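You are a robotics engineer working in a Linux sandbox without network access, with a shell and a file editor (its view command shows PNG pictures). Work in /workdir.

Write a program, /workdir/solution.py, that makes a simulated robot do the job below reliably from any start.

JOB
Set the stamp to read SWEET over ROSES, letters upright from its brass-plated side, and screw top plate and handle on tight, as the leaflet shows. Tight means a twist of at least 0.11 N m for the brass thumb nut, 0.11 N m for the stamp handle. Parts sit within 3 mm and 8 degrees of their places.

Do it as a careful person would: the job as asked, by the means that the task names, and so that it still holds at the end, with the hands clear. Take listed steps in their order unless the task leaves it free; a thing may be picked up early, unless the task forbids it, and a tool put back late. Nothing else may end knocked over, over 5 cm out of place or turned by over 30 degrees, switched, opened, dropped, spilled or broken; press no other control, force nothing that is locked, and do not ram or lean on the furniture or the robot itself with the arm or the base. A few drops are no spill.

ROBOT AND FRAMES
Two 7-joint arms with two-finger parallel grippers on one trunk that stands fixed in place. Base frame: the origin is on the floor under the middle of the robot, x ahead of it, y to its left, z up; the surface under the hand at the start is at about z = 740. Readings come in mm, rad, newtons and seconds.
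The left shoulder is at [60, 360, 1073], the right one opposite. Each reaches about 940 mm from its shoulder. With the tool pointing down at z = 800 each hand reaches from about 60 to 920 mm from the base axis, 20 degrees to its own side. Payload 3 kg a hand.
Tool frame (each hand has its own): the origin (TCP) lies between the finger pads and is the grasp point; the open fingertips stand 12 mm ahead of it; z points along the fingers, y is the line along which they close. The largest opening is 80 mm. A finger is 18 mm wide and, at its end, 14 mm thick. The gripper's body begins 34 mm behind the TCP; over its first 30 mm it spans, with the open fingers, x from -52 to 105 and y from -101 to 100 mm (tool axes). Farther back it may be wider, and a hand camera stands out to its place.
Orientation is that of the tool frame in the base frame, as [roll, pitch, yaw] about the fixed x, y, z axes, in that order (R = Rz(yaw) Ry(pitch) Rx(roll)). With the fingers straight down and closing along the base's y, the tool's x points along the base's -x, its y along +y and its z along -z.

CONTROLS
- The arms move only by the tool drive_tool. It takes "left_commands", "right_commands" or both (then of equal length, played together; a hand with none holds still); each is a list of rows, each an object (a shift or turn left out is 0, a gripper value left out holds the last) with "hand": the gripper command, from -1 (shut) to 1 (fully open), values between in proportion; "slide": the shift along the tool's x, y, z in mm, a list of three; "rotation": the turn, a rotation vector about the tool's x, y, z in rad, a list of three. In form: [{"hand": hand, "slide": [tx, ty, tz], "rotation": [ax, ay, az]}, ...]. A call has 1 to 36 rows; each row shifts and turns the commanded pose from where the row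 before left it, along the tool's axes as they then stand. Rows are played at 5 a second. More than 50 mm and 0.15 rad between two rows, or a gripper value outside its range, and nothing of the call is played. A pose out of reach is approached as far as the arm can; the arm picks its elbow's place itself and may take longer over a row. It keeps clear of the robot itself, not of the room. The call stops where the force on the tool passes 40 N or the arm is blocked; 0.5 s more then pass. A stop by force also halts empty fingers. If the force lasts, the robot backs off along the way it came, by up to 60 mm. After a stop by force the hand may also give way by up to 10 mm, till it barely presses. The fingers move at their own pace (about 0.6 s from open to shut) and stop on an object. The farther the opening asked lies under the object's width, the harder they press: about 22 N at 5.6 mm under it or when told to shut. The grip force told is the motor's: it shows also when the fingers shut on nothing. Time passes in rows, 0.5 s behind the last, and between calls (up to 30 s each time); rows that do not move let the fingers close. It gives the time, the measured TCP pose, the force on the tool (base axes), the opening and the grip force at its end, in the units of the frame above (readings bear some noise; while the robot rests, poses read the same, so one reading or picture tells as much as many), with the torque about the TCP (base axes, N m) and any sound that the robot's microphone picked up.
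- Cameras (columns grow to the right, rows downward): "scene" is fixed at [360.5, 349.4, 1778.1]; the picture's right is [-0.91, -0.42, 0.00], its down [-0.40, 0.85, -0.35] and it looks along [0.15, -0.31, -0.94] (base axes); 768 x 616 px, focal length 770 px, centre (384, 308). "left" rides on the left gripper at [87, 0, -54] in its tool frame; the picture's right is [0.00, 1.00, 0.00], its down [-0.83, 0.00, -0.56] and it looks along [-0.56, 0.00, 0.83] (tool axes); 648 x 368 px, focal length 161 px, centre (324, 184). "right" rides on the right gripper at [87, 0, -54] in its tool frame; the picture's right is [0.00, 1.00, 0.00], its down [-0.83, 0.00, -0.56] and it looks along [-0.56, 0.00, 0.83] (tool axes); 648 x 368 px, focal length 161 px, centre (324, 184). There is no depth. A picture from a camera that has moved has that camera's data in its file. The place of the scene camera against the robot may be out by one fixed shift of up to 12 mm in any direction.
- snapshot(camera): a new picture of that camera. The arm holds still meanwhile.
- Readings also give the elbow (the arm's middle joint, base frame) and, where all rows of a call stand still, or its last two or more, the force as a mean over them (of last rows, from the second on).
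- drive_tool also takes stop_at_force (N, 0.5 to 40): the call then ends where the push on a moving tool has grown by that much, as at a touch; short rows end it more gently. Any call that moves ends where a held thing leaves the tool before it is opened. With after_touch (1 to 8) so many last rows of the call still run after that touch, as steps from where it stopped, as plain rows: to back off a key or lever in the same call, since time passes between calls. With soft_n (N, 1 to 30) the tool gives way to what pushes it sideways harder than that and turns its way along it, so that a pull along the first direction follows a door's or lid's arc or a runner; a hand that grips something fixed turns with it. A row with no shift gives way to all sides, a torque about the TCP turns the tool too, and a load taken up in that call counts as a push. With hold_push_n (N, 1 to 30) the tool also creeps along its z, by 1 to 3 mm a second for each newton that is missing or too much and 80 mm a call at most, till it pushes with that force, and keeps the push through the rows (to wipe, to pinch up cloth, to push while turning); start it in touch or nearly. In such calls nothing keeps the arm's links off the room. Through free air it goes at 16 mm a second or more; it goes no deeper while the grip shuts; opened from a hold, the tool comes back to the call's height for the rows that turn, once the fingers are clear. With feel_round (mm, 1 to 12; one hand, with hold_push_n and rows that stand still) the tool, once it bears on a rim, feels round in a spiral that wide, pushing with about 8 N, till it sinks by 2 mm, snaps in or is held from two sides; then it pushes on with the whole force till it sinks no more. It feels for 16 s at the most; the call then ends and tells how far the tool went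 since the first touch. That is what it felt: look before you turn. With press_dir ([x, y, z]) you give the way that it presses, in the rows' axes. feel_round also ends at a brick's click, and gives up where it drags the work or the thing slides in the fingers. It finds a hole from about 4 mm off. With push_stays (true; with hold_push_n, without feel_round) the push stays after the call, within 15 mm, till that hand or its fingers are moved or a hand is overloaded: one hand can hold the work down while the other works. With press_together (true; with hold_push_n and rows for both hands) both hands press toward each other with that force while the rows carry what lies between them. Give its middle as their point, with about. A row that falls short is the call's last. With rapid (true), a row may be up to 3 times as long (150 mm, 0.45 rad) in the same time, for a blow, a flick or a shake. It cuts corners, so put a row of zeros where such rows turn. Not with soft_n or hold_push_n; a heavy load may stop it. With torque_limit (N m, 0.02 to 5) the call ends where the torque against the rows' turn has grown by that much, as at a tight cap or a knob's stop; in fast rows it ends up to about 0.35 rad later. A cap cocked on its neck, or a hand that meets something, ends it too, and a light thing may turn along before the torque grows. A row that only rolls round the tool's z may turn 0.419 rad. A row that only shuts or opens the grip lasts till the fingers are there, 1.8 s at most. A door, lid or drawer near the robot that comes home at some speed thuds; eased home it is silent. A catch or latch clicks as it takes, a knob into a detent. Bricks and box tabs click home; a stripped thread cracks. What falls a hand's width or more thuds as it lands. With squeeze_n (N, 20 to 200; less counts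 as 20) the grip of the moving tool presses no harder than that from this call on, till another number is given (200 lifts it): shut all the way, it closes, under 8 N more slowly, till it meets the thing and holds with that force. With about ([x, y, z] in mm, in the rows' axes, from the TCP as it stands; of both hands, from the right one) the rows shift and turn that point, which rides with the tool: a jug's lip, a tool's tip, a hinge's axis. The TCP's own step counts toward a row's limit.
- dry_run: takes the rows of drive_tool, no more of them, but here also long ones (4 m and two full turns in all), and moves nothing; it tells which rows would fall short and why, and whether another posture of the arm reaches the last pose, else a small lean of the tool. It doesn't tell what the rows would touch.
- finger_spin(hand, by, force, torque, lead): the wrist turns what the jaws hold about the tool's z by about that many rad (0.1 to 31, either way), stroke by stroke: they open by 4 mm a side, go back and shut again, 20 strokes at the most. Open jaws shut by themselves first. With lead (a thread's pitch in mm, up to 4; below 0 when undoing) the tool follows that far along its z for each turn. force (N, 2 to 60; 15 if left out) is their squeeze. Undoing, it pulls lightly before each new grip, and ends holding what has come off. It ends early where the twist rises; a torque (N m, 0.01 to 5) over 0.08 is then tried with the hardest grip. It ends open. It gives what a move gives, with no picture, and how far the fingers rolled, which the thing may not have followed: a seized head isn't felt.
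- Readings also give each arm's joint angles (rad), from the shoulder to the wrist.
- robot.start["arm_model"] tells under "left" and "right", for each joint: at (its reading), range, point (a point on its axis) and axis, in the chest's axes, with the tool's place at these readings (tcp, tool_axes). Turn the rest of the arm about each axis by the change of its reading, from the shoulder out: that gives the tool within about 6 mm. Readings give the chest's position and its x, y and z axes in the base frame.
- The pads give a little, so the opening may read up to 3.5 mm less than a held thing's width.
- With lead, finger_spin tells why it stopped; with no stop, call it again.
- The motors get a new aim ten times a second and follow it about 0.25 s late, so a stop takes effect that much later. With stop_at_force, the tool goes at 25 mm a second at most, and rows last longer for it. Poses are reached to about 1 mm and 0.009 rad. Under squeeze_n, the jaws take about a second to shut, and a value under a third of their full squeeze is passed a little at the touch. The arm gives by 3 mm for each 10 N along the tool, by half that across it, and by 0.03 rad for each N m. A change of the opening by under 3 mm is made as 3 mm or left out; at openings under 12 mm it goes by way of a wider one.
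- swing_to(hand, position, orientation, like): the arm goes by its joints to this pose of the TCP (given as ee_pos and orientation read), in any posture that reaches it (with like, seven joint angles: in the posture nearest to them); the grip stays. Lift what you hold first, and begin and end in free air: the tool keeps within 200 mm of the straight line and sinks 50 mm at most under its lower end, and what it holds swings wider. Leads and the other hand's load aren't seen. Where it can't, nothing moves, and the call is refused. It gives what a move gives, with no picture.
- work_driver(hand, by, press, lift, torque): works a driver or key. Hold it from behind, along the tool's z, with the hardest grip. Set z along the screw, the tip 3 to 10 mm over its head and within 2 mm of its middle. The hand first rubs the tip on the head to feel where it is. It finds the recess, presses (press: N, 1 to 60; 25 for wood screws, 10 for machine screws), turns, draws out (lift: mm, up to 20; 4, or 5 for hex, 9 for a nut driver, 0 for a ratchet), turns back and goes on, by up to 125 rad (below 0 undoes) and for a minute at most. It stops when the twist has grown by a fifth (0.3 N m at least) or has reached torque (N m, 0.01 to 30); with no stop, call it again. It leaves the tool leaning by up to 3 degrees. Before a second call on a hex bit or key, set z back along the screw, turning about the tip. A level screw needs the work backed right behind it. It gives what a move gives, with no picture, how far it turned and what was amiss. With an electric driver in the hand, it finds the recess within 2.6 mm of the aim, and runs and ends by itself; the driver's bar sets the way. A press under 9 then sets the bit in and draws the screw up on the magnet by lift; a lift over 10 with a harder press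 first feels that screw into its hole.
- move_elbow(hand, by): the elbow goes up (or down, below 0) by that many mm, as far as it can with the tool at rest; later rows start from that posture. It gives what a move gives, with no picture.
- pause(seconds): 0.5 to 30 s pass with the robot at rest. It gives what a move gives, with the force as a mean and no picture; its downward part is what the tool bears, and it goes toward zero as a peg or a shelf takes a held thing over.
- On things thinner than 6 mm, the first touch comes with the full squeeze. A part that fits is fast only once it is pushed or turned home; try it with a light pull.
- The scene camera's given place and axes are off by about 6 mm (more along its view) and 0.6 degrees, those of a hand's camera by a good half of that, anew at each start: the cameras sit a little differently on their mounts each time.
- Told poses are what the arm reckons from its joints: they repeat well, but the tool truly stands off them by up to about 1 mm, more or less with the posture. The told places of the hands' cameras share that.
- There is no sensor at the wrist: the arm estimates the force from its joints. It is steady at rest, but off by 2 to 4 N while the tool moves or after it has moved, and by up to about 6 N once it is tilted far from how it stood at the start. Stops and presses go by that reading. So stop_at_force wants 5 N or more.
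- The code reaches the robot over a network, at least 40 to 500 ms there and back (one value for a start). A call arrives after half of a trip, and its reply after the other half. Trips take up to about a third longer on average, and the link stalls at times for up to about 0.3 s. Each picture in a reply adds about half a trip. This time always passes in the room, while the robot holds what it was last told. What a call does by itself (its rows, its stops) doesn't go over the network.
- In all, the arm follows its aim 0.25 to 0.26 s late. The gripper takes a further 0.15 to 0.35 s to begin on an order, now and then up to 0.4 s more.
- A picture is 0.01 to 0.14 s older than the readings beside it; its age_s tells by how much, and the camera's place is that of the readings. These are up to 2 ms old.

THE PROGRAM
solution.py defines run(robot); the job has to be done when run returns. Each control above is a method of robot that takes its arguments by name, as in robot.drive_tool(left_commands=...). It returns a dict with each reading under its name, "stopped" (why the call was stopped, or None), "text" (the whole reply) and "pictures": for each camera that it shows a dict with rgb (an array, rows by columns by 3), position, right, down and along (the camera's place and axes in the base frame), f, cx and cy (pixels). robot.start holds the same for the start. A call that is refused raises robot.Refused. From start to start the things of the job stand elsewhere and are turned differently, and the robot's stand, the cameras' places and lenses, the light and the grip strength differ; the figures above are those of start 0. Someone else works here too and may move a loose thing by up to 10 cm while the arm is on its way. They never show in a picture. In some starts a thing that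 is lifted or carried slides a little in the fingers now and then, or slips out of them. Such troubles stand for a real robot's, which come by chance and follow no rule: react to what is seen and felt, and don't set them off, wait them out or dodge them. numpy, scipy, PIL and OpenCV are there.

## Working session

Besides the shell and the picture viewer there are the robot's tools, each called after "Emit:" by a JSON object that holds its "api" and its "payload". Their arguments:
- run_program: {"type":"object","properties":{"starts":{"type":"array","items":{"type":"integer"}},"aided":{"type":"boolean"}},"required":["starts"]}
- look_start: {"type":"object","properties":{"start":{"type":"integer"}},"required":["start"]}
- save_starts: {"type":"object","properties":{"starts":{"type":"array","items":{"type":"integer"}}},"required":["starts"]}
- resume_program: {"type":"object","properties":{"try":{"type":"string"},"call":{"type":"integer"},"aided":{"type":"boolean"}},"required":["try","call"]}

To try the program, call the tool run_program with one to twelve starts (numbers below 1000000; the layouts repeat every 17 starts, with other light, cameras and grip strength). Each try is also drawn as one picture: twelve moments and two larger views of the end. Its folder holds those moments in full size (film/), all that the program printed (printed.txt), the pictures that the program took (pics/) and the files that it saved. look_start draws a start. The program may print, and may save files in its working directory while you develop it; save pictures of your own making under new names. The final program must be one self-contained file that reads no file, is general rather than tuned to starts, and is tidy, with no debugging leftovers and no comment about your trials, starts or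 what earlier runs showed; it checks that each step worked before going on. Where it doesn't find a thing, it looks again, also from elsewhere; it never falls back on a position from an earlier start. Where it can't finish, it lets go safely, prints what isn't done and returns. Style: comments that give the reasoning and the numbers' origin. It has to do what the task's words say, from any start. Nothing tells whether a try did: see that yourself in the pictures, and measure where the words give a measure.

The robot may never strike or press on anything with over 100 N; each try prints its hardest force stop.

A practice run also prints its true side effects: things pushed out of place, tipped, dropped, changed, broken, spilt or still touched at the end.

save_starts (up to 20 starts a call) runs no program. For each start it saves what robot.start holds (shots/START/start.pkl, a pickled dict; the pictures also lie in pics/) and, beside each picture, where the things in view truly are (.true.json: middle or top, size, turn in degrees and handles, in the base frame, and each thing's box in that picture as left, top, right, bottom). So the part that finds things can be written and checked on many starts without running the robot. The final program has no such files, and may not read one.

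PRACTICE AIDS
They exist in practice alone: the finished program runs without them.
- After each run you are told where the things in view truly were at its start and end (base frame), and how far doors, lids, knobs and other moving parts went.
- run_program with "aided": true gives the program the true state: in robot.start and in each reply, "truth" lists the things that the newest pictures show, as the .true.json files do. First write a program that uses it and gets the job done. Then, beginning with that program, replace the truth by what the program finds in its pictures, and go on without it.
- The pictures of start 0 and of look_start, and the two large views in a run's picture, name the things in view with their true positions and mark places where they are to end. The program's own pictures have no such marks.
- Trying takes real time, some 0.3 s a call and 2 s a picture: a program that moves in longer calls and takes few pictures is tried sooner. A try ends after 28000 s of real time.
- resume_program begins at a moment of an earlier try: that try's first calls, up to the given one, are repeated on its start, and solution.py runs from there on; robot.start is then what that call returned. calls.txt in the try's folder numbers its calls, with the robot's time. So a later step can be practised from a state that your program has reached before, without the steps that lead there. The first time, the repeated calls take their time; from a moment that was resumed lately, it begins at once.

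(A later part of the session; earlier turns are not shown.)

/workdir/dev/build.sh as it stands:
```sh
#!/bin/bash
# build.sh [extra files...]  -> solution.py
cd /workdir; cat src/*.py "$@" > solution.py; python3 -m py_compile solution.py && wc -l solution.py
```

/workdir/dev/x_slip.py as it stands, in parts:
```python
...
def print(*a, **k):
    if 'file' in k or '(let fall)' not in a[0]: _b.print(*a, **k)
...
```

```bash
cd /workdir; sed -i '1i\\' src/c_view.py src/e_arm.py; cat src/c_view.py src/e_arm.py
```

```text
# --------------------------------------------------------------------------------------
# Pictures and model fitting
# --------------------------------------------------------------------------------------
class View:
    """A hand camera's picture, with the tool's pose and opening when it was taken."""

    def __init__(self, picture, tool, opening, mount):
        self.rgb = picture["rgb"]
        u, _, vt = np.linalg.svd(np.array([picture[k] for k in ("right", "down", "along")]).T)
        self.told = make_pose(picture["position"], u @ vt)
        self.focal = picture["f"]
        self.centre = np.array([picture["cx"], picture["cy"]]) - 0.5    # of pixel indices
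        self.tool, self.opening = tool, opening
        self.lifted = 0.0       # how much higher than told the hand has turned out to be
        self.evidence, self.screens = None, []      # see weigh_colours
        self.set_mount(mount)
        self.free = self.outside([box.moved(tool) for box in hand_boxes(opening)], 3)

    def set_mount(self, mount):
        """Correct the told camera pose by how the camera really sits on its mount."""
        self.camera = self.told @ small_pose(mount)
        self.eye = self.camera[:3, 3]

    def correct(self, change):
        """Correct the pose from which the picture was taken."""
        self.camera, self.tool = change @ self.camera, change @ self.tool
        self.eye, self.lifted = self.camera[:3, 3], self.lifted + change[2, 3]

    def depth(self, points):
        return (np.asarray(points) - self.eye) @ self.camera[:3, 2]

    def project(self, points):
        local = (np.asarray(points) - self.eye) @ self.camera[:3, :3]
        return local[..., :2] / np.maximum(local[..., 2:], 1e-3) * self.focal + self.centre

    def outside(self, boxes, margin):
        """A mask of the pixels that lie at least margin pixels off all these boxes."""
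        covered = np.zeros(self.rgb.shape[:2], np.uint8)
        for box in boxes:
            points = box.corners()
            if self.depth(points).min() < 15:           # cut off what is behind the lens
                points = box.surface(12)
                points = points[self.depth(points) >= 15]
            if len(points):
                hull = cv2.convexHull(np.round(self.project(points)).astype(np.int32))
                cv2.fillConvexPoly(covered, hull, 1)
        return 1 - cv2.dilate(covered, np.ones((2 * margin + 1,) * 2, np.uint8))

    def sees(self, points):
        """Whether each point falls in the picture and clear of the hand itself."""
        pixels = self.project(points)
        inside = ((pixels > 2) & (pixels < np.array(self.rgb.shape[1::-1]) - 3)).all(-1)
        return inside & (sample(self.free, pixels, cv2.INTER_NEAREST) > 0)

    def hidden(self, point):
        """Whether the holder, or what is fitted to it, stands before a point."""
        return any(box.distance(point) > 3 and box.crossing(self.eye, point) < 1
                   for box in self.screens)


def sample(image, pixels, method=cv2.INTER_LINEAR):
    """The image's values at an array of pixel places of any shape."""
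    flat = np.clip(pixels.reshape(-1, 2), -9999, 9999).astype(np.float32)
    count, width = len(flat), 1024                      # remap wants a bounded 2-D map
    grid = np.zeros(((count // width + 1) * width, 2), np.float32)
    grid[:count] = flat
    values = cv2.remap(image, grid.reshape(-1, width, 2), None, method,
                       borderMode=cv2.BORDER_REPLICATE)
    channels = image.shape[2:]
    return values.reshape((-1,) + channels)[:count].reshape(pixels.shape[:-1] + channels)


def rim(x, y, z, size_x, size_y, bright_inside, spacing=3.0):
    """Edge samples round a level rectangle, as rows of point, tangent, way to the dark."""
    rows = []
    for axis, side in product((0, 1), (1, -1)):
        out, along = np.eye(3)[axis] * side, np.eye(3)[1 - axis]
        reach, length = (size_x, size_y)[axis] / 2, (size_y, size_x)[axis] - 3.0
        for t in np.linspace(-length / 2, length / 2, int(length / spacing) + 1):
            point = (x, y, z) + out * reach + along * t
            rows.append([point, along, out if bright_inside else -out])
    return np.array(rows)


def edge_frames(view, pose, edges):
    """Pixels of posed edge samples, and unit normals in the picture toward the dark side."""
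    points = carry(pose, edges[:, 0])
    pixels = view.project(points)
    along, dark = (view.project(points + 0.1 * edges[:, k] @ pose[:3, :3].T) - pixels
                   for k in (1, 2))
    normal = unit(along)[:, ::-1] * (1, -1)
    return pixels, normal * np.where((normal * dark).sum(1) < 0, -1, 1)[:, None]


def edge_slopes(image, pixels, normals, reach):
    """How steeply the image falls along each normal, in quarter pixels out to +-reach."""
    steps = np.arange(-reach - 1, reach + 1.1, 0.25)
    lines = pixels[:, None] + normals[:, None] * steps[:, None]
    beside = normals[:, None, ::-1] * (0.7, -0.7)
    profile = sum(sample(image, lines + k * beside) for k in (-1, 0, 1)) / 3
    slope = -4 * ndimage.gaussian_filter1d(profile, 2.0, axis=1, order=1)
    return steps[4:-4], slope[:, 4:-4]


def find_edges(image, pixels, normals, reach, least):
    """The steepest fall near each pixel: its place, and whether there is a clear one."""
    steps, slope = edge_slopes(image, pixels, normals, reach)
    if slope.ndim == 3:                                 # colours: a change either way counts
        slope = norm(slope, axis=2)
    best = (slope * (1 - 0.3 * (steps / reach) ** 2)).argmax(1)
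    inner, rows = np.clip(best, 1, len(steps) - 2), np.arange(len(pixels))
    before, peak, after = (slope[rows, inner + k] for k in (-1, 0, 1))
    between = np.clip(0.5 * (before - after) / np.minimum(before - 2 * peak + after, -1e-6), -2, 2)
    clear = (best == inner) & (peak > least)
    return pixels + normals * (steps[inner] + between / 4)[:, None], clear


def fit_edges(place, spread, sights, reaches=(4, 2.5, 1.5)):
    """Fit parameters so that a model's edges fall on those in the pictures.

    place(x) gives the model's pose for the parameters x, which start at zero and have
    the prior deviations spread. sights(pose) lists, for each picture, the view, the
    image to search, the least slope that counts and the edge samples that it shows.
    Returns the parameters and the share of the samples that agree with them.
    """
    spread = np.array(spread, float)
    x, share = np.zeros(len(spread)), 0.0
    for reach in reaches:
        found, total = [], 0
        for view, image, least, edges in sights(place(x)):
            if len(edges):
                pixels, normals = edge_frames(view, place(x), edges)
                spots, clear = find_edges(image, pixels, normals, reach, least)
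                found.append((view, edges[clear, 0], spots[clear], normals[clear]))
                total += len(edges)
        if sum(len(points) for _, points, _, _ in found) < 8:
            return x, 0.0

        def misfit(x):
            pose = place(x)
            return np.concatenate([((view.project(carry(pose, points)) - spots) * normals).sum(1)
                                   for view, points, spots, normals in found])

        for _ in range(4):
            error = misfit(x)
            slopes = np.array([(misfit(x + step) - error) / step.sum()
                               for step in np.diag(spread * 1e-3)]).T
            # Cauchy weights. Neighbouring samples err together, so each counts as one of 1 px.
            weighted = slopes.T / (1 + (error / (0.25 * reach)) ** 2)
            x = x - np.linalg.solve(weighted @ slopes + np.diag(spread ** -2.0),
                                    weighted @ error + x / spread ** 2)
        share = float((np.abs(misfit(x)) < 0.8).sum() / total)
    return x, share


RACK_EDGES = np.vstack([rim(-10, side * 187, RACK_TOP, 100, 144, True, 5) for side in (1, -1)]
                       + [rim(x, y, RACK_TOP, RACK_HOLE, RACK_HOLE, False) for x, y in RACK_HOLES])


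def red_of(view):
    return view.rgb[..., 0].astype(np.float32)


def rack_sights(views, kit):
    """The racks' edges, pale on the dark board, where the pictures show them large enough."""
    points = carry(kit, RACK_EDGES[:, 0])
    for view in views:
        shown = view.sees(points) & (norm(points - view.eye, axis=1) < 480)
        yield view, red_of(view), 5.0, RACK_EDGES[shown]


def board_matches(views):
    """For each yaw, how well the board's pattern fits the pictures at best, and where.

    Red less blue is high on wood and near zero on the grey board and the green mat.
    """
    step = 5.0
    grid = level_grid((620, 0, TABLE_Z + RACK_TOP), 620, 760, step)     # all within reach
    total, weights = np.zeros((2,) + grid.shape[:2], np.float32)
    for view in views:
        colour = sample(view.rgb, view.project(grid)).astype(np.float32)
        weight = view.sees(grid) / norm(grid - view.eye, axis=-1) ** 4
        total += weight * np.clip(colour[..., 0] - colour[..., 2], 0, 110)
        weights += weight
    warmth = total / np.maximum(weights, 1e-20)

    def summed(image, kernel):
        return cv2.filter2D(image, -1, kernel.astype(np.float32), borderType=cv2.BORDER_CONSTANT)

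    patch = level_grid((0, 0, 5), 350, 350, step)
    for yaw in circle(3) - np.pi:
        local = patch @ rot("z", yaw)
        board = BOARD.distance(local) < 0
        racks = np.any([rack.distance(local) < 0 for rack in RACKS], 0)
        pattern = np.where(board, racks + 0.5 * (DECK.distance(local + 10 * UP) < 0), 0)
        pattern = np.where(board, pattern - pattern[board].mean(), 0).astype(np.float32)
        variance = summed(warmth ** 2, board) - summed(warmth, board) ** 2 / board.sum()
        variance = np.maximum(variance, 25.0 * board.sum())     # an even patch matches nothing
        score = summed(warmth, pattern) / np.sqrt(variance * (pattern ** 2).sum())
        x, y, _ = grid[np.unravel_index(score.argmax(), score.shape)]
        yield score.max(), flat_pose(x, y, TABLE_Z, yaw)


def find_kit(views):
    """The kit's frame, by its two pale racks on the dark board; None if it isn't seen."""
    guesses = [pose for _, pose in sorted(board_matches(views), key=first, reverse=True)]
    fits = []
    for turn in (0, np.pi):     # the outline is nearly the same either way; the holes decide
        guess = next(pose for pose in guesses
                     if abs(wrap(yaw_of(pose) - yaw_of(guesses[0]) - turn)) < 0.2)
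        x, share = fit_edges(lambda x: guess @ flat_pose(*x), (15, 15, 4, 0.05),
                             lambda kit: rack_sights(views, kit), (6, 5, 4, 3, 2))
        fits.append((share, guess @ flat_pose(*x)))
    share, kit = max(fits, key=first)
    return kit if share > 0.3 else None


def calibrate(views, kit):
    """Fit one camera's mount and the kit's frame to views of the racks from many sides."""
    def place(x):
        for view in views:
            view.set_mount(x[3:])
        return kit @ flat_pose(x[0], x[1], 0, x[2])

    # The mount's deviations are the task's, about 3 mm and 0.3 degrees, with some to spare.
    x, share = fit_edges(place, (8, 8, 0.03, 4, 4, 6, 0.007, 0.007, 0.007),
                         lambda pose: rack_sights(views, pose), (8, 6, 4, 3, 2, 1.5))
    return x[3:], place(x), share


# --------------------------------------------------------------------------------------
# The arms
# --------------------------------------------------------------------------------------
ROWS = 36       # in one call, at most


class Arm:
    """One arm with its gripper and camera. Both arms share the latest readings."""

    def __init__(self, robot, name, readings):
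        self.robot, self.name, self.readings = robot, name, readings
        self.side = 1 if name == "left" else -1
        self.mount = np.zeros(6)        # how its camera sits off the told place
        self.zero = None                # by how much it tells its height too high
        self.grip = None                # how it holds a part, while it does
        self.tried = []                 # the tool's poses at all its grips
        model = robot.start["arm_model"][name]
        joints = np.array(model["point"])
        self.shoulder = joints[0] + robot.start["chest position"]
        self.upper = norm(joints[3] - joints[0])
        self.fore = norm(joints[4] - joints[3])
        self.fore_bend = np.arccos(abs(unit(joints[4] - joints[3]) @ model["axis"][4]))
        to_tool = (model["tcp"] - joints[5]) @ np.array(model["tool_axes"]).T
        self.hand_length, self.hand_offset = abs(to_tool[2]), np.hypot(*to_tool[:2])
        self.roll_range = model["range"][6]

    @property
    def tool(self):
        return make_pose(self.levelled(self.readings[self.name + "_ee_pos"]),
                         rot("xyz", self.readings[self.name + "_orientation"]))

    @property
    def opening(self):
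        return self.readings[self.name + "_width"]

    @property
    def joints(self):
        return self.readings[self.name + "_joint angles"]

    @property
    def elbow(self):
        return self.readings[self.name + "_elbow"][2]

    @property
    def flipped(self):
        """Whether its first joint has swung round. It then stands off its readings in
        another way than when it was calibrated, by some millimetres."""
        return abs(self.joints[0]) > 1.6

    def levelled(self, position):
        return position - UP * (self.zero or 0.0)

    def heading(self, position):
        return np.arctan2(*(position - self.shoulder)[1::-1])

    def unwound(self, tool):
        """The tool's yaw, counted so that the wrist need not pass its end stops."""
        here = np.allclose(tool, self.tool)
        roll = self.joints[6] if here else np.mean(self.roll_range)
        middle = self.heading(tool[:3, 3]) + self.side * roll
        return middle + wrap(tool_angles(tool)[0] - middle)

    def strain(self, tool):
        """How awkward a pose is for the arm with its elbow up; infinite if out of reach.

        Upper arm and forearm make a triangle in the upright plane through the wrist.
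        """
        position, along = tool[:3, 3] - self.shoulder, tool[:3, 2]
        forearm = position * (1, 1, 0)
        for _ in range(4):      # the wrist sits off the tool's axis, toward the forearm
            offset = unit(forearm - (forearm @ along) * along)
            to_wrist = position - self.hand_length * along - self.hand_offset * offset
            span = norm(to_wrist)
            at_wrist = np.arccos(np.clip((span ** 2 + self.fore ** 2 - self.upper ** 2)
                                         / (2 * span * self.fore), -1, 1))
            pitch = np.arcsin(to_wrist[2] / span) - at_wrist - self.fore_bend
            level = unit(to_wrist * (1, 1, 0))
            forearm = level * np.cos(pitch) + UP * np.sin(pitch)
            bend = np.arccos(np.clip(forearm @ along, -1, 1))
            if bend < 0.2 and 250 < span < 0.8 * (self.upper + self.fore):
                return 1.2      # a straight wrist: the arm gets there by swinging its elbow out
        twist = np.arccos(np.clip(unit(np.cross(forearm, along)) @ np.cross(UP, level), -1, 1))
        roll = self.side * np.arctan2(-offset @ tool[:3, 1], -offset @ tool[:3, 0])
        roll = abs(wrap(roll - np.mean(self.roll_range))) - np.ptp(self.roll_range) / 2
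        slack = self.upper + self.fore - span
        # Keep off the stretched or folded elbow and the wrist's end stops.
        if slack < 8 or span < 250 or twist > 2.0 or roll > -0.15:
            return np.inf
        return 10 / slack + 0.1 / bend + 0.3 * twist ** 2 - 0.1 / roll

    def grudge(self, tool):
        """An extra cost for repeating a grip: the part is still there, so it did no good."""
        return 1.5 * sum(bell(np.abs(tool - old)[:3, :3].max(), 0.25) for old in self.tried
                         if norm((tool - old)[:3, 3]) < 15)

    def between(self, start, goal, step, turn=0.14):
        """Poses along the straight line to goal, the wrist turning the way that it can.
        The steps keep within a row's limits of 50 mm and 0.15 rad."""
        a, b = (np.r_[pose[:3, 3], self.unwound(pose), tool_angles(pose)[1]]
                for pose in (start, goal))
        count = int(max(norm((b - a)[:3]) / step, norm((b - a)[3:]) / turn)) + 1
        return [tool_pose(c[:3], *c[3:]) for c in np.linspace(a, b, count + 1)[1:-1]] + [goal]

    def call(self, control, **arguments):
        """Use a control, take over its readings and check that a held part is still there."""
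        try:
            reply = getattr(self.robot, control)(**arguments)
        except self.robot.Refused as refusal:
            raise Mishap(f"the {self.name} arm refused: {refusal}") from refusal
        self.readings.update(reply)
        if self.grip and abs(self.opening - self.grip.width) > 3.5:
            kind, self.grip = self.grip.kind, None
            raise Mishap(f"the {kind.name} slipped out of the fingers")
        return reply

    def play(self, poses, opening=None, **options):
        """Drive through the poses; returns why the arm stopped short, or None."""
        while poses:
            rows, last = [], self.tool
            for pose in poses[:ROWS]:
                step, last = inv(last) @ pose, pose
                rows.append({"slide": step[:3, 3].tolist(),
                             "rotation": Rotation.from_matrix(step[:3, :3]).as_rotvec().tolist()})
            if opening is not None:
                rows[0]["hand"] = opening / 40 - 1
            reply = self.call("drive_tool", **{self.name + "_commands": rows}, **options)
            if reply["stopped"]:
                return reply["stopped"]
            poses = poses[ROWS:]
            if poses:           # go on from where the arm really got
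                poses = self.between(self.tool, poses[0], 45) + poses[1:]
        return None

    def move(self, *goals, step=40.0, opening=None):
        """Move through free air along straight lines, more gently with a part."""
        step = min(step, 25.0) if self.grip else step
        for _ in range(2):
            poses, last = [], self.tool
            for goal in goals:
                poses, last = poses + self.between(last, goal, step), goal
            stopped = self.play(poses, opening)
            if stopped:
                raise Mishap(f"the {self.name} arm was stopped: {stopped}")
            miss = inv(goals[-1]) @ self.tool
            if norm(miss[:3, 3]) < 4 and Rotation.from_matrix(miss[:3, :3]).magnitude() < 0.04:
                return
            goals = goals[-1:]
        raise Mishap(f"the {self.name} arm fell short")

    def retreat(self, rest):
        """Get out of any posture: up and back without turning, then by the joints."""
        for position in (self.tool[:3, 3] + 60 * UP, rest[:3, 3]):
            start = self.tool
            count = int(norm(position - start[:3, 3]) / 30) + 2
            points = np.linspace(start[:3, 3], position, count)
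            self.play([make_pose(point, start[:3, :3]) for point in points[1:]])
        self.swing(rest)

    def swing(self, goal):
        """Go by the joints, into the plain posture with the elbow up."""
        heading = self.heading(goal[:3, 3])
        roll = self.side * (self.unwound(goal) - heading)
        self.call("swing_to", hand=self.name,
                  position=(goal[:3, 3] + UP * (self.zero or 0.0)).tolist(),
                  orientation=Rotation.from_matrix(goal[:3, :3]).as_euler("xyz").tolist(),
                  like=[-self.side * heading, 0.25, 0.0, 2.1, 0.0, 0.8, roll])

    def feel(self, goal, step=1.5, force=6.0):
        """Creep down toward goal; returns whether something was touched on the way.
        The force reads up to 4 N off while the tool moves, hence the limit."""
        stopped = self.play(self.between(self.tool, goal, step), stop_at_force=force)
        return stopped is not None or (self.tool - goal)[2, 3] > 2.5      # the stop comes late

    def settle(self, goal, tolerance=0.3, tries=3):
        """The joints stick by about half a millimetre: nudge until the error is small."""
        for _ in range(tries):
            if norm((self.tool - goal)[:2, 3]) < tolerance:
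                break
            self.play([goal])

    def set_opening(self, opening):
        return self.play([self.tool], opening)

    def let_go(self, opening):
        self.grip = None
        self.set_opening(opening)

    def spin(self, angle, pitch, twist, opening):
        """Turn what is between the fingers and let go; returns whether the twist was reached."""
        self.grip, elbow = None, self.elbow
        reply = self.call("finger_spin", hand=self.name, by=angle, lead=pitch, torque=twist)
        self.set_opening(opening)       # a spin that is cut short leaves the fingers shut
        if self.elbow < elbow - 30:     # the strokes let the elbow sink till the wrist has no room
            self.call("move_elbow", hand=self.name, by=elbow - self.elbow)
        return "torque asked" in (reply["stopped"] or "")

    def look(self):
        picture = self.robot.snapshot(camera=self.name)["pictures"][self.name]
        picture = dict(picture, position=self.levelled(picture["position"]))
        return View(picture, self.tool, self.opening, self.mount)
```

```bash
cd /workdir; dev/build.sh; python3 -m pyflakes solution.py 2>&1 | head; cat > dev/lint.py <<'EOF'
import ast,builtins,re,collections,symtable
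src=open('solution.py').read(); t=ast.parse(src)
top=collections.Counter()
for n in t.body:
    if isinstance(n,(ast.FunctionDef,ast.ClassDef)): top[n.name]+=1
    elif isinstance(n,ast.Assign):
        for x in n.targets:
            for y in ast.walk(x):
                if isinstance(y,ast.Name): top[y.id]+=1
    elif isinstance(n,(ast.Import,ast.ImportFrom)):
        for a in n.names: top[(a.asname or a.name).split('.')[0]]+=1
print('dups',[k for k,v in top.items() if v>1])
loads=collections.Counter(n.id for n in ast.walk(t) if isinstance(n,ast.Name) and isinstance(n.ctx,ast.Load))
print('unused',[k for k in top if not loads[k]])
def walk(tb):
    for s in tb.get_symbols():
        if s.is_global() and s.is_referenced() and s.get_name() not in top and not hasattr(builtins,s.get_name()): print('undefined',s.get_name(),tb.get_name())
        if tb.get_type()=='function' and s.is_local() and not s.is_referenced() and not s.is_free() and s.get_name() not in('_','self') and not any(s.get_name() in [q.get_name() for q in c.get_symbols()] for c in tb.get_children()): print('unused local',s.get_name(),tb.get_name())
        if tb.get_type()=='function' and s.is_local() and s.get_name() in top: print('shadows',s.get_name(),tb.get_name())
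    for c in tb.get_children(): walk(c)
walk(symtable.symtable(src,'s','exec'))
attrs=collections.Counter(n.attr for n in ast.walk(t) if isinstance(n,ast.Attribute) and isinstance(n.ctx,ast.Load))
for c in t.body:
    if isinstance(c,ast.ClassDef):
        for m in c.body:
            if isinstance(m,ast.FunctionDef) and not m.name.startswith('__') and not attrs[m.name]: print('unused method',c.name,m.name)
            if isinstance(m,ast.AnnAssign) and not attrs[m.target.id]: print('unused field',c.name,m.target.id)
for n in ast.walk(t):
    if isinstance(n,ast.Attribute) and isinstance(n.ctx,ast.Store) and not attrs[n.attr]: print('unused attr',n.attr)
print('long',[i+1 for i,l in enumerate(src.split('\n')) if len(l)>100], 'trail',[i+1 for i,l in enumerate(src.split('\n')) if l!=l.rstrip()])
EOF
python3 dev/lint.py; cat dev/hooks.py dev/x_slip.py dev/x_p12.py dev/lib.py
```

```text
2240 solution.py
python3.13: No module named pyflakes
dups []
unused ['run']
undefined side top
undefined x top
undefined y top
undefined top top
undefined k top
undefined box top
undefined colour top
undefined index top
undefined letter top
unused local pose turned
unused local .0 genexpr
undefined self top
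undefined points top
undefined ground top
unused local spacing surface
unused local .0 genexpr
unused local .0 genexpr
unused local .0 genexpr
unused local .0 genexpr
unused local .0 genexpr
unused local pose misfit
unused local .0 genexpr
unused local .0 genexpr
unused local axis pivoted
unused local pivot pivoted
unused local around nearest_views
unused local kit weigh_colours
unused local .0 genexpr
unused local pose draw
unused local .0 genexpr
unused local .0 genexpr
unused local .0 genexpr
unused local index face_pattern
unused local grid match_face
unused local total turn_nut
unused local point support_levels
unused local near find_upright_blocks
unused local height rough_matches
unused local level rough_matches
unused local .0 genexpr
unused local .0 genexpr
unused local .0 genexpr
unused local short unhidden
unused local .0 genexpr
unused local .0 genexpr
unused local .0 genexpr
unused local .0 genexpr
unused local upright release_leans
unused local relief route
unused local points route
unused local readings __init__
unused local but fitted_boxes
unused local without relief
unused local .0 genexpr
unused local point approach
unused local .0 genexpr
unused local step candidates
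unused local deck candidates
unused local planner best
unused local goal best
unused local yaw lookouts_over
unused local lean lookouts_over
unused local above lookouts_over
unused local .0 genexpr
long [] trail []


# ---- development hooks ----
import pickle as _pickle, traceback as _tb, time as _time
np.set_printoptions(suppress=True, precision=2, linewidth=200)
_LOG = []
_TR = open("trace.txt", "w")
_N = [0]
_STATE = {}
def _p(*a):
    print(f"[{_N[0]:3d} {_STATE.get('clock', 0):6.1f}]", *a, file=_TR, flush=True)
_look0 = Arm.look
def _look(self):
    view = _look0(self)
    reply = _STATE['reply']; picture = reply["pictures"][self.name]
    meta = {k: v for k, v in picture.items() if k != "rgb"}; meta['position'] = self.levelled(meta['position'])
    _LOG.append(dict(arm=self.name, meta=meta, png=cv2.imencode(".png", picture["rgb"])[1], tool=self.tool, opening=self.opening,
                     mount=np.array(self.mount), truth=reply.get("truth"), clock=self.readings["clock"], call=_N[0],
                     who=[f.name for f in _tb.extract_stack()[-8:-1]], joints=self.readings[self.name + "_joint angles"]))
    return view
Arm.look = _look
class _Robot:
    def __init__(s, r): s._r = r; s.start = r.start; s.Refused = r.Refused
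    def __getattr__(s, n):
        f = getattr(s._r, n)
        def g(**kw):
            _N[0] += 1
            out = _STATE['reply'] = f(**kw)
            _STATE['clock'] = out.get('clock', _STATE.get('clock', 0))
            extra = [l for l in out['text'].split('\n') if l and not l.startswith(('left', 'right', 'chest', 'clock', 'stopped', 'stops so far'))] if n != 'snapshot' else []
            h = kw.get('hand') or ('left' if 'left_commands' in kw else 'right')
            if n in ('finger_spin', 'move_elbow') or n != 'snapshot' and out[h + '_elbow'][2] < 1100: extra.append(f"ELBOW {out[h + '_elbow']}")
            if n in ('finger_spin', 'swing_to') or extra or (out.get('stopped') and 'as much as was asked' not in out['stopped']):
                _p('     *', n, h, out.get('stopped'), extra, out[h + '_ee_pos'], out[h + '_width'], out[h + '_joint angles'][:3] if n == 'swing_to' else '')
            return out
        return g
def _truth(point):
    T = [t for t in (_LOG[-1]['truth'] or []) if 'centre' in t and t['name'] not in ('stamp holder', 'stamp project board')]
    if not T: return ''
    t = min(T, key=lambda t: np.linalg.norm(np.subtract(t['centre'], point)))
    return f"T:{t['name'][-5:]} {np.subtract(t['centre'], point)} tilt {t.get('tilt')}"
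def _ang(t): return np.array(tool_angles(t))
def _wrap(owner, name, after=None, before=None):
    f = owner[name] if isinstance(owner, dict) else getattr(owner, name)
    def g(*a, **k):
        if before: before(*a, **k)
        try:
            out = f(*a, **k)
        except Mishap as e:
            if not getattr(e, 'told', 0): _p('!!! MISHAP in', name, e); e.told = 1
            raise
        if after: after(out, *a, **k)
        return out
    if isinstance(owner, dict): owner[name] = g
    else: setattr(owner, name, g)
def _caller(): return [f.name for f in _tb.extract_stack() if f.name not in ('g', '<lambda>', '_caller', '_feel', '_face', '_outl')][-1]
G = globals()
_wrap(Job, 'survey', lambda o, j: _p('survey', j.kit[:3, 3], [(p.letter or p.kind.name[:5]) + ('' if p.tilt < .05 else f'~{p.tilt:.1f}') + str(np.round(p.middle[:2]).astype(int)) for p in j.loose], [a.mount[:3] for a in j.arms]))
def _save(j, s):
    _p('== ', s.name, s.letter or '')
    _STATE.setdefault('jobs', {})[_N[0]] = dict(kit=j.kit, holder=j.holder, leaflet=[(b.low, b.high, b.pose) for b in j.leaflet], heaps=j.heaps,
        loose=[(p.kind.name, p.pose, p.letter) for p in j.loose], done=len(j.done), mounts=[a.mount for a in j.arms], zeros=[a.zero for a in j.arms])
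_wrap(Job, 'do', before=_save)
_wrap(Job, 'choose', lambda o, j, s, n: _p('  plan', 'seat' if o[2] else 'SHIFT', o[0].letter, np.round(o[0].middle), f'tilt {o[0].tilt:.1f}', o[1].arm.name, f'cost {o[1].cost:.1f}', _ang(o[1].grip.tool), '>', _ang(o[1].release), np.round(o[1].release[:2, 3]), o[1].grip.width, o[1].grip.opening))
_wrap(G, 'recognise', lambda o, v, k, p: _p(f'  recog #{len(_LOG) - 1}', None if o is None else (o.letter, round(o.score, 2), o.middle - p.middle, round(o.tilt, 1), round(np.degrees(np.arctan2(*o.pose[1::-1, 2])))), len(v), f'dz {v[-1].lifted:.2f}', _truth((o or p).middle)))
_wrap(Job, 'pick', lambda o, j, p, pl: _p('  picked w', pl.arm.opening, 'miss', (inv(pl.arm.tool) @ pl.grip.tool)[:3, 3]))
_wrap(Job, 'measure_holder', lambda o, j, v, p=(): _p(f'  holder #{len(_LOG) - 1}', j.kit[:2, 3], f'{yaw_of(j.kit) * 1000:.1f}', j.holder[:2, 3], f'{yaw_of(j.holder) * 1000:.1f}', f'dz {v.tool[2, 3] - _LOG[-1]["tool"][2, 3]:.2f}'))
def _face(o, v, poses, *a):
    if _caller() in ('aim', 'verify'): _p('  face', _caller(), round(o.score, 2), 'tool-frame shift', v[0].tool[:3, :3].T @ (o.pose - poses[0])[:3, 3], _truth(o.middle))
_wrap(G, 'match_face', _face)
def _outl(o, v, kind, poses, *a):
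    if _caller() in ('aim', 'verify'): _p('  outline', _caller(), round(o[0].score, 2), (o[0].pose - poses[0])[:3, 3], _truth(o[0].middle))
_wrap(G, 'match_outline', _outl)
_wrap(Job, 'insert', before=lambda j, a, k, h, s: _STATE.update(home=h))
def _feel(o, arm, goal, *a, **k):
    if _caller() == 'insert': _p('    peck', (goal - _STATE['home'])[:2, 3], '->', (arm.tool - _STATE['home'])[:3, 3], o, arm.readings[arm.name + '_contact_force'])
    elif _caller() == 'touch': pass
    elif o: _p('    touch in', _caller(), (arm.tool - goal)[:3, 3], arm.readings[arm.name + '_contact_force'])
_wrap(Arm, 'feel', _feel)
_wrap(Job, 'touch', lambda o, j, a, *r: _p('    gap', a.name, o and round(o, 2)))
for _n in ('put_down', 'aim', 'screw', 'verify', 'confirm', 'cross'): _wrap(Job, _n)
_run = job if "job" in globals() else run
def run(robot):
    try:
        _run(_Robot(robot))
    finally:
        _pickle.dump(_LOG, open("log.pkl", "wb")); _pickle.dump(_STATE.get('jobs'), open("jobs.pkl", "wb"))

# ---- experiment: let parts fall along their way, to exercise the recovery ----
_CH = {'block': [0.15, 3], 'top plate': [0.6, 2], 'thumb nut': [0.7, 4], 'handle': [0.6, 2]}
_pick1 = Job.pick
def _pick(j, part, plan):
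    _pick1(j, part, plan)
    rng = _STATE.setdefault('rng', np.random.default_rng(int(abs(j.arms[0].mount[0]) * 1e4)))
    ch = _CH[part.kind.name]
    if ch[1] <= 0 or rng.random() > ch[0]: return
    ch[1] -= 1
    arm = plan.arm
    poses = arm.between(arm.tool, j.high(arm.tool), 25)
    poses += arm.between(poses[-1], j.high(plan.release), 25)
    k = int(rng.integers(2, min(len(poses), 30) + 1))
    arm.grip = None
    rows, last = [], arm.tool
    for pose in (poses + [poses[-1]] * 4)[:k + 3]:
        st, last = inv(last) @ pose, pose
        rows.append({"slide": st[:3, 3].tolist(), "rotation": Rotation.from_matrix(st[:3, :3]).as_rotvec().tolist()})
    rows[k - 1]["hand"] = min((plan.grip.width + 10) / 40 - 1, 1)
    arm.call("drive_tool", **{arm.name + "_commands": rows})
    _p('!!! LET FALL', part.kind.name, 'at row', k, 'of', len(poses), arm.tool[:3, 3])
    raise Mishap("(let fall)")
Job.pick = _pick
import builtins as _b
def print(*a, **k):
    if 'file' in k or '(let fall)' not in a[0]: _b.print(*a, **k)
_p0 = _p
def _survey_truth(o, j):
    T = {}
    for r in _LOG[-34:]:
        for t in r['truth'] or []:
            if 'tilt' in t and t['name'][-5:] in ('block', 'b nut', 'andle', 'plate'): T[t['name'][-5:], tuple(np.round(np.array(t['centre']) / 4))] = t
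    known = [p.middle for p in j.loose] + [Part(s.kind, j.seat(s)).middle for s in j.done]
    odd = []
    for t in T.values():
        d = [np.linalg.norm(t['centre'] - m) for m in known]; i = int(np.argmin(d)) if d else 0
        tilt = np.degrees(j.loose[i].tilt) if i < len(j.loose) else 0
        if not d or d[i] > 4 or abs(tilt - t['tilt']) > 12: odd.append(f"{t['name'][-5:]}~{t['tilt']}{np.round(carry(inv(j.kit), t['centre'])).astype(int)} e{min(d + [999]):.0f}")
    if odd: _p('  ODD', odd)
_wrap(Job, 'survey', _survey_truth)
PATIENCE = 16
_work_choose = Job.choose
def _ch(j, s, n):
    try:
        out = _work_choose(j, s, n); _STATE['stuck'] = 0; return out
    except Mishap:
        _STATE['stuck'] = _STATE.get('stuck', 0) + 1
        if _STATE['stuck'] >= 3: j.mishaps = 99
        raise
Job.choose = _ch
import sys,pickle,time,os,glob,json
SRC=[f for f in sorted(glob.glob('/workdir/src/*.py'))]
exec(''.join(open(f).read() for f in SRC))
sys.path.insert(0,'/workdir/dev')
from mont import mont
np.set_printoptions(suppress=True,precision=2,linewidth=170)
def load(run):
    if not os.path.exists(run): run=sorted(glob.glob(f'/workdir/runs/{run}'))[-1]
    out=[]
    for r in pickle.load(open(run+'/log.pkl','rb')):
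        p=dict(r['meta']); p['rgb']=cv2.imdecode(r['png'],1)
        v=View(p,r['tool'],r['opening'],r['mount']); v.arm=r['arm']; v.truth=r['truth']; v.who=r['who']; v.clock=r['clock']; v.joints=r['joints']
        out.append(v)
    return out
def bgr(v): return np.ascontiguousarray(v.rgb[...,::-1])
def survey(run):
    V=load(run); out={}
    kit=find_kit(V[:2])
    for a in('left','right'):
        W=[v for v in V[2:] if v.arm==a]; S=W[:10]
        m,k,sh=calibrate(S,at_height(kit,TABLE_Z))
        for v in W: v.set_mount(m); v.kit=k; v.mount=m
        out[a]=(k,S,W[10:])
    T=[]
    for v in V:
        for t in v.truth or []:
            if not any(t['name']==o['name'] and np.linalg.norm(np.subtract(t['centre'],o['centre']))<4 for o in T): T.append(t)
    return out,T
def cached(run):
    f='/workdir/dev/cache_'+run+'.pkl'
    if not os.path.exists(f):
        o,T=survey(run); pickle.dump({a:(k,S[0].mount) for a,(k,S,C) in o.items()},open(f,'wb'))
    c=pickle.load(open(f,'rb')); V=load(run); out={}
    for a,(k,m) in c.items():
        W=[v for v in V[2:] if v.arm==a]
        for v in W: v.set_mount(m); v.kit=k; v.mount=m
        out[a]=(k,W[:10],W[10:])
    T=[]
    for v in V:
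        for t in v.truth or []:
            if not any(t['name']==o['name'] and np.linalg.norm(np.subtract(t['centre'],o['centre']))<4 for o in T): T.append(t)
    return out,T
def labelled(run):
    """truth at start with letters, from the longest listing"""
    V=load(run); best=None; T=[]
    import re
    s=int(run.split('start')[-1])%17
    from lay import truth
    lists=[json.load(open(f))['things'] for f in glob.glob(f'/workdir/shots/{s}/pics/*.true.json')]+[v.truth for v in V if v.truth]
    L=max(lists,key=lambda l:sum(t['name']=='letter block' for t in l))
    B=[t for t in L if t['name']=='letter block']; assert len(B)==10
    return [(np.array(t['centre']),l) for t,l in zip(B,'SWEETROSES')]
def show(v,parts,c,half=30,sc=6,ev=True):
    p=v.project(c); x0,y0=int(p[0])-half,int(p[1])-half
    im=window(v.rgb,np.array([x0,y0]),(2*half,2*half)).astype(float); im=np.clip(im*230/max(np.percentile(im,99),1),0,255).astype(np.uint8)
    im=cv2.resize(im[...,::-1],None,fx=sc,fy=sc,interpolation=cv2.INTER_CUBIC)
    out=[im]
    if ev:
        e=window(v.evidence[...,:3],np.array([x0,y0]),(2*half,2*half)); out.append(cv2.resize((e*127+127).astype(np.uint8),None,fx=sc,fy=sc,interpolation=cv2.INTER_NEAREST))
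    for im in out:
      for part in parts:
        for pts,_ in part.kind.pieces:
            q=(v.project(carry(part.pose,pts))-(x0,y0)+.5)*sc-.5
            cv2.polylines(im,[cv2.convexHull(q.astype(np.int32))],True,(255,255,0),1)
    return np.vstack(out)
def tour_of(run,lo):
    V=load(run); out=[]
    hi=lo
    while hi<len(V) and 'tour' in V[hi].who and (hi==lo or not(V[hi].arm=='left' and V[hi-1].arm=='right')): hi+=1
    J=pickle.load(open(glob.glob(f'/workdir/runs/{run}')[0]+'/jobs.pkl','rb')); L=pickle.load(open(glob.glob(f'/workdir/runs/{run}')[0]+'/log.pkl','rb'))
    ks=[k for k in J if k>=L[hi-1]['call']]; j=J[min(ks) if ks else max(J)]
    for a,m in zip(('left','right'),j['mounts']):
        W=[v for v in V[lo:hi] if v.arm==a]
        for v in W: v.set_mount(m)
        out.append(W)
    j['leaflet']=[Box(*b) for b in j['leaflet']]
    T=[]
    for v in V[lo:hi]:
        for t in v.truth or []:
            if 'tilt' in t and not any(t['name']==o['name'] and np.linalg.norm(np.subtract(t['centre'],o['centre']))<4 for o in T): T.append(t)
    return out,j,T
def last_tour(run):
    V=load(run); lo=max(i for i,v in enumerate(V) if 'tour' in v.who and v.arm=='left' and not('tour' in V[i-1].who and V[i-1].arm=='left'))
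    (Lv,Rv),j,T=tour_of(run,lo); ex=V[lo+20:]
    for v in ex:
        v.set_mount(j['mounts'][v.arm=='right'])
        for t in v.truth or []:
            if 'tilt' in t and not any(t['name']==o['name'] and np.linalg.norm(np.subtract(t['centre'],o['centre']))<4 for o in T): T.append(t)
    return Lv,Rv,ex,j,[t for t in T if not t['name'].startswith(('stamp pro','stamp hol','stamp lea','floral'))]
NAME={'block':'block','thumb nut':'b nut','handle':'andle','top plate':'plate'}
def data(run):
    if run.startswith('019'):
        Lv,Rv,ex,j,T=last_tour(run); return Lv,Rv,j['kit'],j['leaflet'],STEPS[:j['done']],T
    if ':' in run:
        (Lv,Rv),j,T=tour_of(run.split(':')[0],int(run.split(':')[1])); return Lv,Rv,j['kit'],j['leaflet'],STEPS[:j['done']],[t for t in T if t['name'][-5:] in NAME.values()]
    o,T=cached(run); return o['left'][1],o['right'][1],o['right'][0],None,[],[t for t in T if t['name'][-5:] in NAME.values()]
def prepare(run):
    Lv,Rv,kit,lf,done,T=data(run); VV=Lv+Rv
    for W in (Lv,Rv):
        m,k,sh=calibrate(W,kit)
        for v in W: v.correct(kit@inv(k))
    if lf is None: lf,_=find_surroundings(VV,kit)
    fitted=[Part(s.kind,kit@s.seat) for s in done]
    for v in VV: weigh_colours(v,kit,[b for p in fitted for b in p.boxes()],lf)
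    return VV,kit,fitted,T
KINDS={k.name:k for k in (LETTER,NUT,HANDLE,PLATE)}
def mkview(r,mount):
    p=dict(r['meta']); p['rgb']=cv2.imdecode(r['png'],1)
    v=View(p,r['tool'],r['opening'],mount); v.arm=r['arm']; v.truth=r['truth']; v.who=r['who']; v.call=r['call']; return v
def case(name):
    """tour views (prepared), later close views, kit, fitted parts, leaflet, truth, job"""
    L,ex,j=pickle.load(open(f'/workdir/dev/cases/{name}.pkl','rb')); kit=j['kit']; lf=[Box(*b) for b in j['leaflet']]
    VV,X=([mkview(r,j['mounts'][r['arm']=='right']) for r in l] for l in (L,ex))
    for a in('left','right'):
        W=[v for v in VV if v.arm==a]; m,k,sh=calibrate(W,kit)
        for v in W: v.correct(kit@inv(k))
    fitted=[Part(s.kind,kit@j['holder']@s.seat) for s in STEPS[:j['done']]]; T=[]
    for v in VV+X: weigh_colours(v,kit,[b for p in fitted for b in p.boxes()],lf)
    for v in VV:
        for t in v.truth or []:
            if 'tilt' in t and t['name'][-5:] in NAME.values() and not any(t['name']==o['name'] and np.linalg.norm(np.subtract(t['centre'],o['centre']))<4 for o in T): T.append(t)
    return VV,X,kit,fitted,lf,T,j
def patch(v,c,mm=90,size=340,ev=False,parts=()):
    p=v.project(c); half=int(np.clip(mm*v.focal/v.depth(c),20,170)); im=show(v,parts,c,half,size/2/half,ev); return cv2.resize(im,(size,size*(2 if ev else 1)))
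def sheet(ims,cols,f='viz/a.png'):
    ims=list(ims); ims+=[ims[0]*0]*(-len(ims)%cols); cv2.imwrite(f,np.vstack([np.hstack(ims[i:i+cols]) for i in range(0,len(ims),cols)]))
```

```bash
cd /workdir; cat dev/t16.py dev/t17.py dev/t18.py dev/t13.py; ls dev/cases | head -100
```

```text
# survey + close looks on the fall cases: t16.py [names]
exec(open('dev/lib.py').read())
CASES=[f'026_start{s}_9999' for s in (86,88,89,92,94,97)]+['023_start74_530','023_start78_532']
def desc(t,kit): return f"{t['name'][-5:].strip()}~{t['tilt']}{np.round(carry(inv(kit),t['centre'])).astype(int)}".replace('  ',' ')
def one(name):
    VV,X,kit,fitted,lf,T,j=case(name); t0=time.time()
    T=[t for t in T if t['name'][-5:]!='plate' and all(np.linalg.norm(t['centre']-p.middle)>6 for p in fitted)]
    shelves=[s.moved(kit) for s in SHELVES]
    found=find_parts(VV,shelves,fitted); t1=time.time()-t0
    out=[f'## {name} {t1:.0f}s']; left=list(T); ok=0; looks=[0,0]; ghosts=[0]
    for p in found:
        t=min(T,key=lambda t:np.linalg.norm(t['centre']-p.middle)); e=np.linalg.norm(t['centre']-p.middle)
        if e<8 and any(t is u for u in left): left=[u for u in left if u is not t]
        def wrong(p): return np.linalg.norm(t['centre']-p.middle)>3.5 or t['name'][-5:]!=NAME[p.kind.name] or abs(np.degrees(p.tilt)-t['tilt'])>15 or (p.kind is LETTER and t['tilt']<5 and not p.letter)
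        res=[]
        if e>8: out.append(f' FALSE {p.kind.name} {p.score:.2f}')
        for v in X:
            if np.linalg.norm((v.tool[:3,3]-t['centre'])[:2])<12 and e<8:
                if not hasattr(v,'k'): v.k=sight_kit(v,kit,[b.moved(kit) for b in [DECK]+POSTS]); weigh_colours(v,kit,[b for q in fitted for b in q.boxes()],lf)
                r=recognise([w for w in X if w is not v and p.kind is NUT and np.linalg.norm((w.tool[:3,3]-t['centre'])[:2])<12]+[v],None,p); looks[1]+=1; looks[0]+=r is not None and not wrong(r)
                q=Part(p.kind,shifted(p.pose,45*rot('z',np.random.rand()*6.3)[0]))
                if min(np.linalg.norm(q.middle-u['centre']) for u in T)>30 and v.sees(q.middle[None])[0]: ghosts.append(refine_outline([v],q,8)[0].score)
                res.append('None' if r is None else f'e{np.linalg.norm(r.middle-t["centre"]):.1f}/{r.score:.2f}'+'!'*int(wrong(r)))
        if wrong(p) or any(r=='None' or '!' in r for r in res):
            out.append(f" {desc(t,kit)}: {p.kind.name[-5:]}{p.letter or ''}~{np.degrees(p.tilt):.0f} s{p.score:.2f} e{e:.1f}{' WRONG' if wrong(p) else ''}{np.round(carry(inv(kit),p.middle)).astype(int) if e>8 else ''} | "+' '.join(res))
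        ok+=not wrong(p)
    out[0]+=f' right {ok}/{len(T)} looks {looks[0]}/{looks[1]} ghosts {np.sort(ghosts)[-3:]} MISSED '+' '.join(desc(t,kit) for t in left)
    print('\n'.join(out),flush=True)
if __name__=='__main__':
    from multiprocessing import Pool
    cv2.setNumThreads(1); Pool(2).map(one,sys.argv[1:] or CASES,1)
# plate search on the fall cases
exec(open('dev/lib.py').read())
import io,contextlib
def one(name):
    VV,X,kit,fitted,lf,T,j=case(name); f=io.StringIO(); t0=time.time()
    loose=find_parts(VV,[s.moved(kit) for s in SHELVES],fitted); t1=time.time()
    ground=Relief(kit[2,3],[b.moved(kit) for b in [BOARD]+FIXTURES]+[b for p in fitted+loose for b in p.boxes()]+lf,np.zeros((0,3)))
    globals()['DEBUG']=True
    with contextlib.redirect_stdout(f): p=find_plate(VV,kit,ground)
    globals()['DEBUG']=False
    t=[t for t in T if t['name'][-5:]=='plate'][0]
    false=[f'{q.kind.name}{np.round(carry(inv(kit),q.middle))} {q.score:.2f}' for q in loose if min(np.linalg.norm(u['centre']-q.middle) for u in T)>6]
    print(name,f'{t1-t0:.0f}+{time.time()-t1:.0f}s T',np.round(carry(inv(kit),t['centre'])),t['tilt'],t['yaw'],'found',p and p.middle-t['centre'],'false',false,'\n'+f.getvalue(),end='',flush=True)
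from multiprocessing import Pool
cv2.setNumThreads(1); Pool(2).map(one,sys.argv[1:] or ['023_start'+s for s in '68_714 68_791 81_667 81_745 72_494 72_574 70_590 74_530'.split()],1)
# planning on the fall cases
exec(open('dev/lib.py').read())
class R: start=pickle.load(open('shots/0/start.pkl','rb'))
def job_of(name):
    VV,X,kit,fitted,lf,T,j=case(name); J=Job(R); J.kit,J.holder,J.leaflet,J.heaps,J.done=kit,j['holder'],lf,j['heaps'],STEPS[:j['done']]
    f=f'dev/cases/{name}.loose'
    if not os.path.exists(f):
        J.loose=find_parts(VV,[s.moved(kit) for s in SHELVES],fitted)
        J.loose+=filter(None,[find_plate(VV,kit,J.relief())]); pickle.dump([(p.kind.name,p.pose,p.letter) for p in J.loose],open(f,'wb'))
    J.loose=[Part(KINDS[n],p,1,l) for n,p,l in pickle.load(open(f,'rb'))]
    return J
def one(name):
    J=job_of(name); out=[]; J.done=STEPS[:12] if "028" in name else J.done
    for p in J.loose:
        if p.tilt<0.05 and '023' in name: continue
        step=[s for s in STEPS if s.kind is p.kind and (p.letter is None or s.letter==p.letter)][-1]; r=J.relief(p); t0=time.time()
        a=plan_seating(J.arms,r,p,J.seat(step)); b=plan_shifting(J.arms,r,p,J.kit) if a.cost>4 else a
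        if "028" in name or min(a.cost,b.cost)>5 or p.kind is PLATE and p.tilt>.05:
            out.append(f"  {p.kind.name[-5:]}~{np.degrees(p.tilt):.0f}{np.round(carry(inv(J.kit),p.middle)).astype(int)} seat {a.cost:.1f} shift {b.cost:.1f} "+(f"{b.arm.name} {np.array(tool_angles(b.grip.tool))}>{np.array(tool_angles(b.release))} w{b.grip.width}" if b.arm else '')+f" {time.time()-t0:.0f}s")
    print(name,J.kit[:2,3].round(),len(J.loose),'\n'+'\n'.join(out) if out else '',flush=True)
if __name__=='__main__':
    from multiprocessing import Pool
    cv2.setNumThreads(1); Pool(2).map(one,sys.argv[1:] or ['023_start'+s for s in '68_714 81_667 72_494 70_590 74_530 78_532 78_445'.split()]+[f'026_start{s}_9999' for s in (86,88,89,92,94,97)],1)
# perception on tours: t13.py [drop|old|RUN:lo ...]
exec(open('dev/lib.py').read())
_rb=read_block; SC=[]
def read_block(*a):
    b=_rb(*a); SC.append(b); return b
def one(run):
    VV,kit,fitted,T=prepare(run); del SC[:]; t0=time.time()
    found=find_parts(VV,[s.moved(kit) for s in SHELVES],fitted); t1=time.time()-t0
    bad=[]; left=[t for t in T if t['name'][-5:]!='plate' and all(np.linalg.norm(t['centre']-q.middle)>6 for q in fitted)]; real=[]
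    for p in found:
        t=min(T,key=lambda t:np.linalg.norm(t['centre']-p.middle)); e=np.linalg.norm(t['centre']-p.middle)
        if e<8 and t in left: left.remove(t)
        if p.letter: real.append(p.score)
        if e>4 or t['name'][-5:]!=NAME[p.kind.name] or abs(np.degrees(p.tilt)-t['tilt'])>15 or (p.kind is LETTER and t['tilt']<5 and not p.letter):
            bad.append(f"{p.kind.name}{p.letter or ''}~{np.degrees(p.tilt):.0f}{np.round(carry(inv(kit),p.middle)).astype(int)} s{p.score:.2f} (T {t['name'][-5:]}~{t['tilt']} e{e:.0f})")
    false=[b.score for b in SC if not any(t['name'][-5:]=='block' and t['tilt']<10 and np.linalg.norm((t['centre']-b.middle)[:2])<6 for t in T)]
    print(run,len(found),f'{t1:.0f}s reads {len(SC)} real {min(real+[1]):.2f} false {max(false+[0]):.2f}','BAD',bad,'MISSED',[f"{t['name'][-5:]}~{t['tilt']}{np.round(carry(inv(kit),t['centre'])).astype(int)}" for t in left],flush=True)
if __name__=='__main__':
    from multiprocessing import Pool
    cv2.setNumThreads(1); runs=[]
    for a in sys.argv[1:]:
        runs+=[f'019_start{s}' for s in (6,15,0,2,3,4)]+['018_start14:26','018_start13:66'] if a=='drop' else [os.path.basename(f)[6:-4] for f in sorted(glob.glob('dev/cache_*'))] if a=='old' else [a]
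    Pool(2).map(one,runs,1)
023_start68_714.loose
023_start68_714.pkl
023_start68_791.pkl
023_start70_590.loose
023_start70_590.pkl
023_start72_494.loose
023_start72_494.pkl
023_start72_574.pkl
023_start74_530.loose
023_start74_530.pkl
023_start78_445.loose
023_start78_445.pkl
023_start78_532.loose
023_start78_532.pkl
023_start81_667.loose
023_start81_667.pkl
023_start81_745.pkl
026_start86_9999.loose
026_start86_9999.pkl
026_start88_9999.loose
026_start88_9999.pkl
026_start89_9999.loose
026_start89_9999.pkl
026_start92_9999.loose
026_start92_9999.pkl
026_start94_9999.loose
026_start94_9999.pkl
026_start97_9999.loose
026_start97_9999.pkl
028_start70_800.pkl
028_start72_643.loose
028_start72_643.pkl
028_start74_986.loose
028_start74_986.pkl
028_start81_887.loose
028_start81_887.pkl
029_start70_1093.pkl
029_start72_1463.pkl
029_start74_500.pkl
029_start74_848.pkl
```

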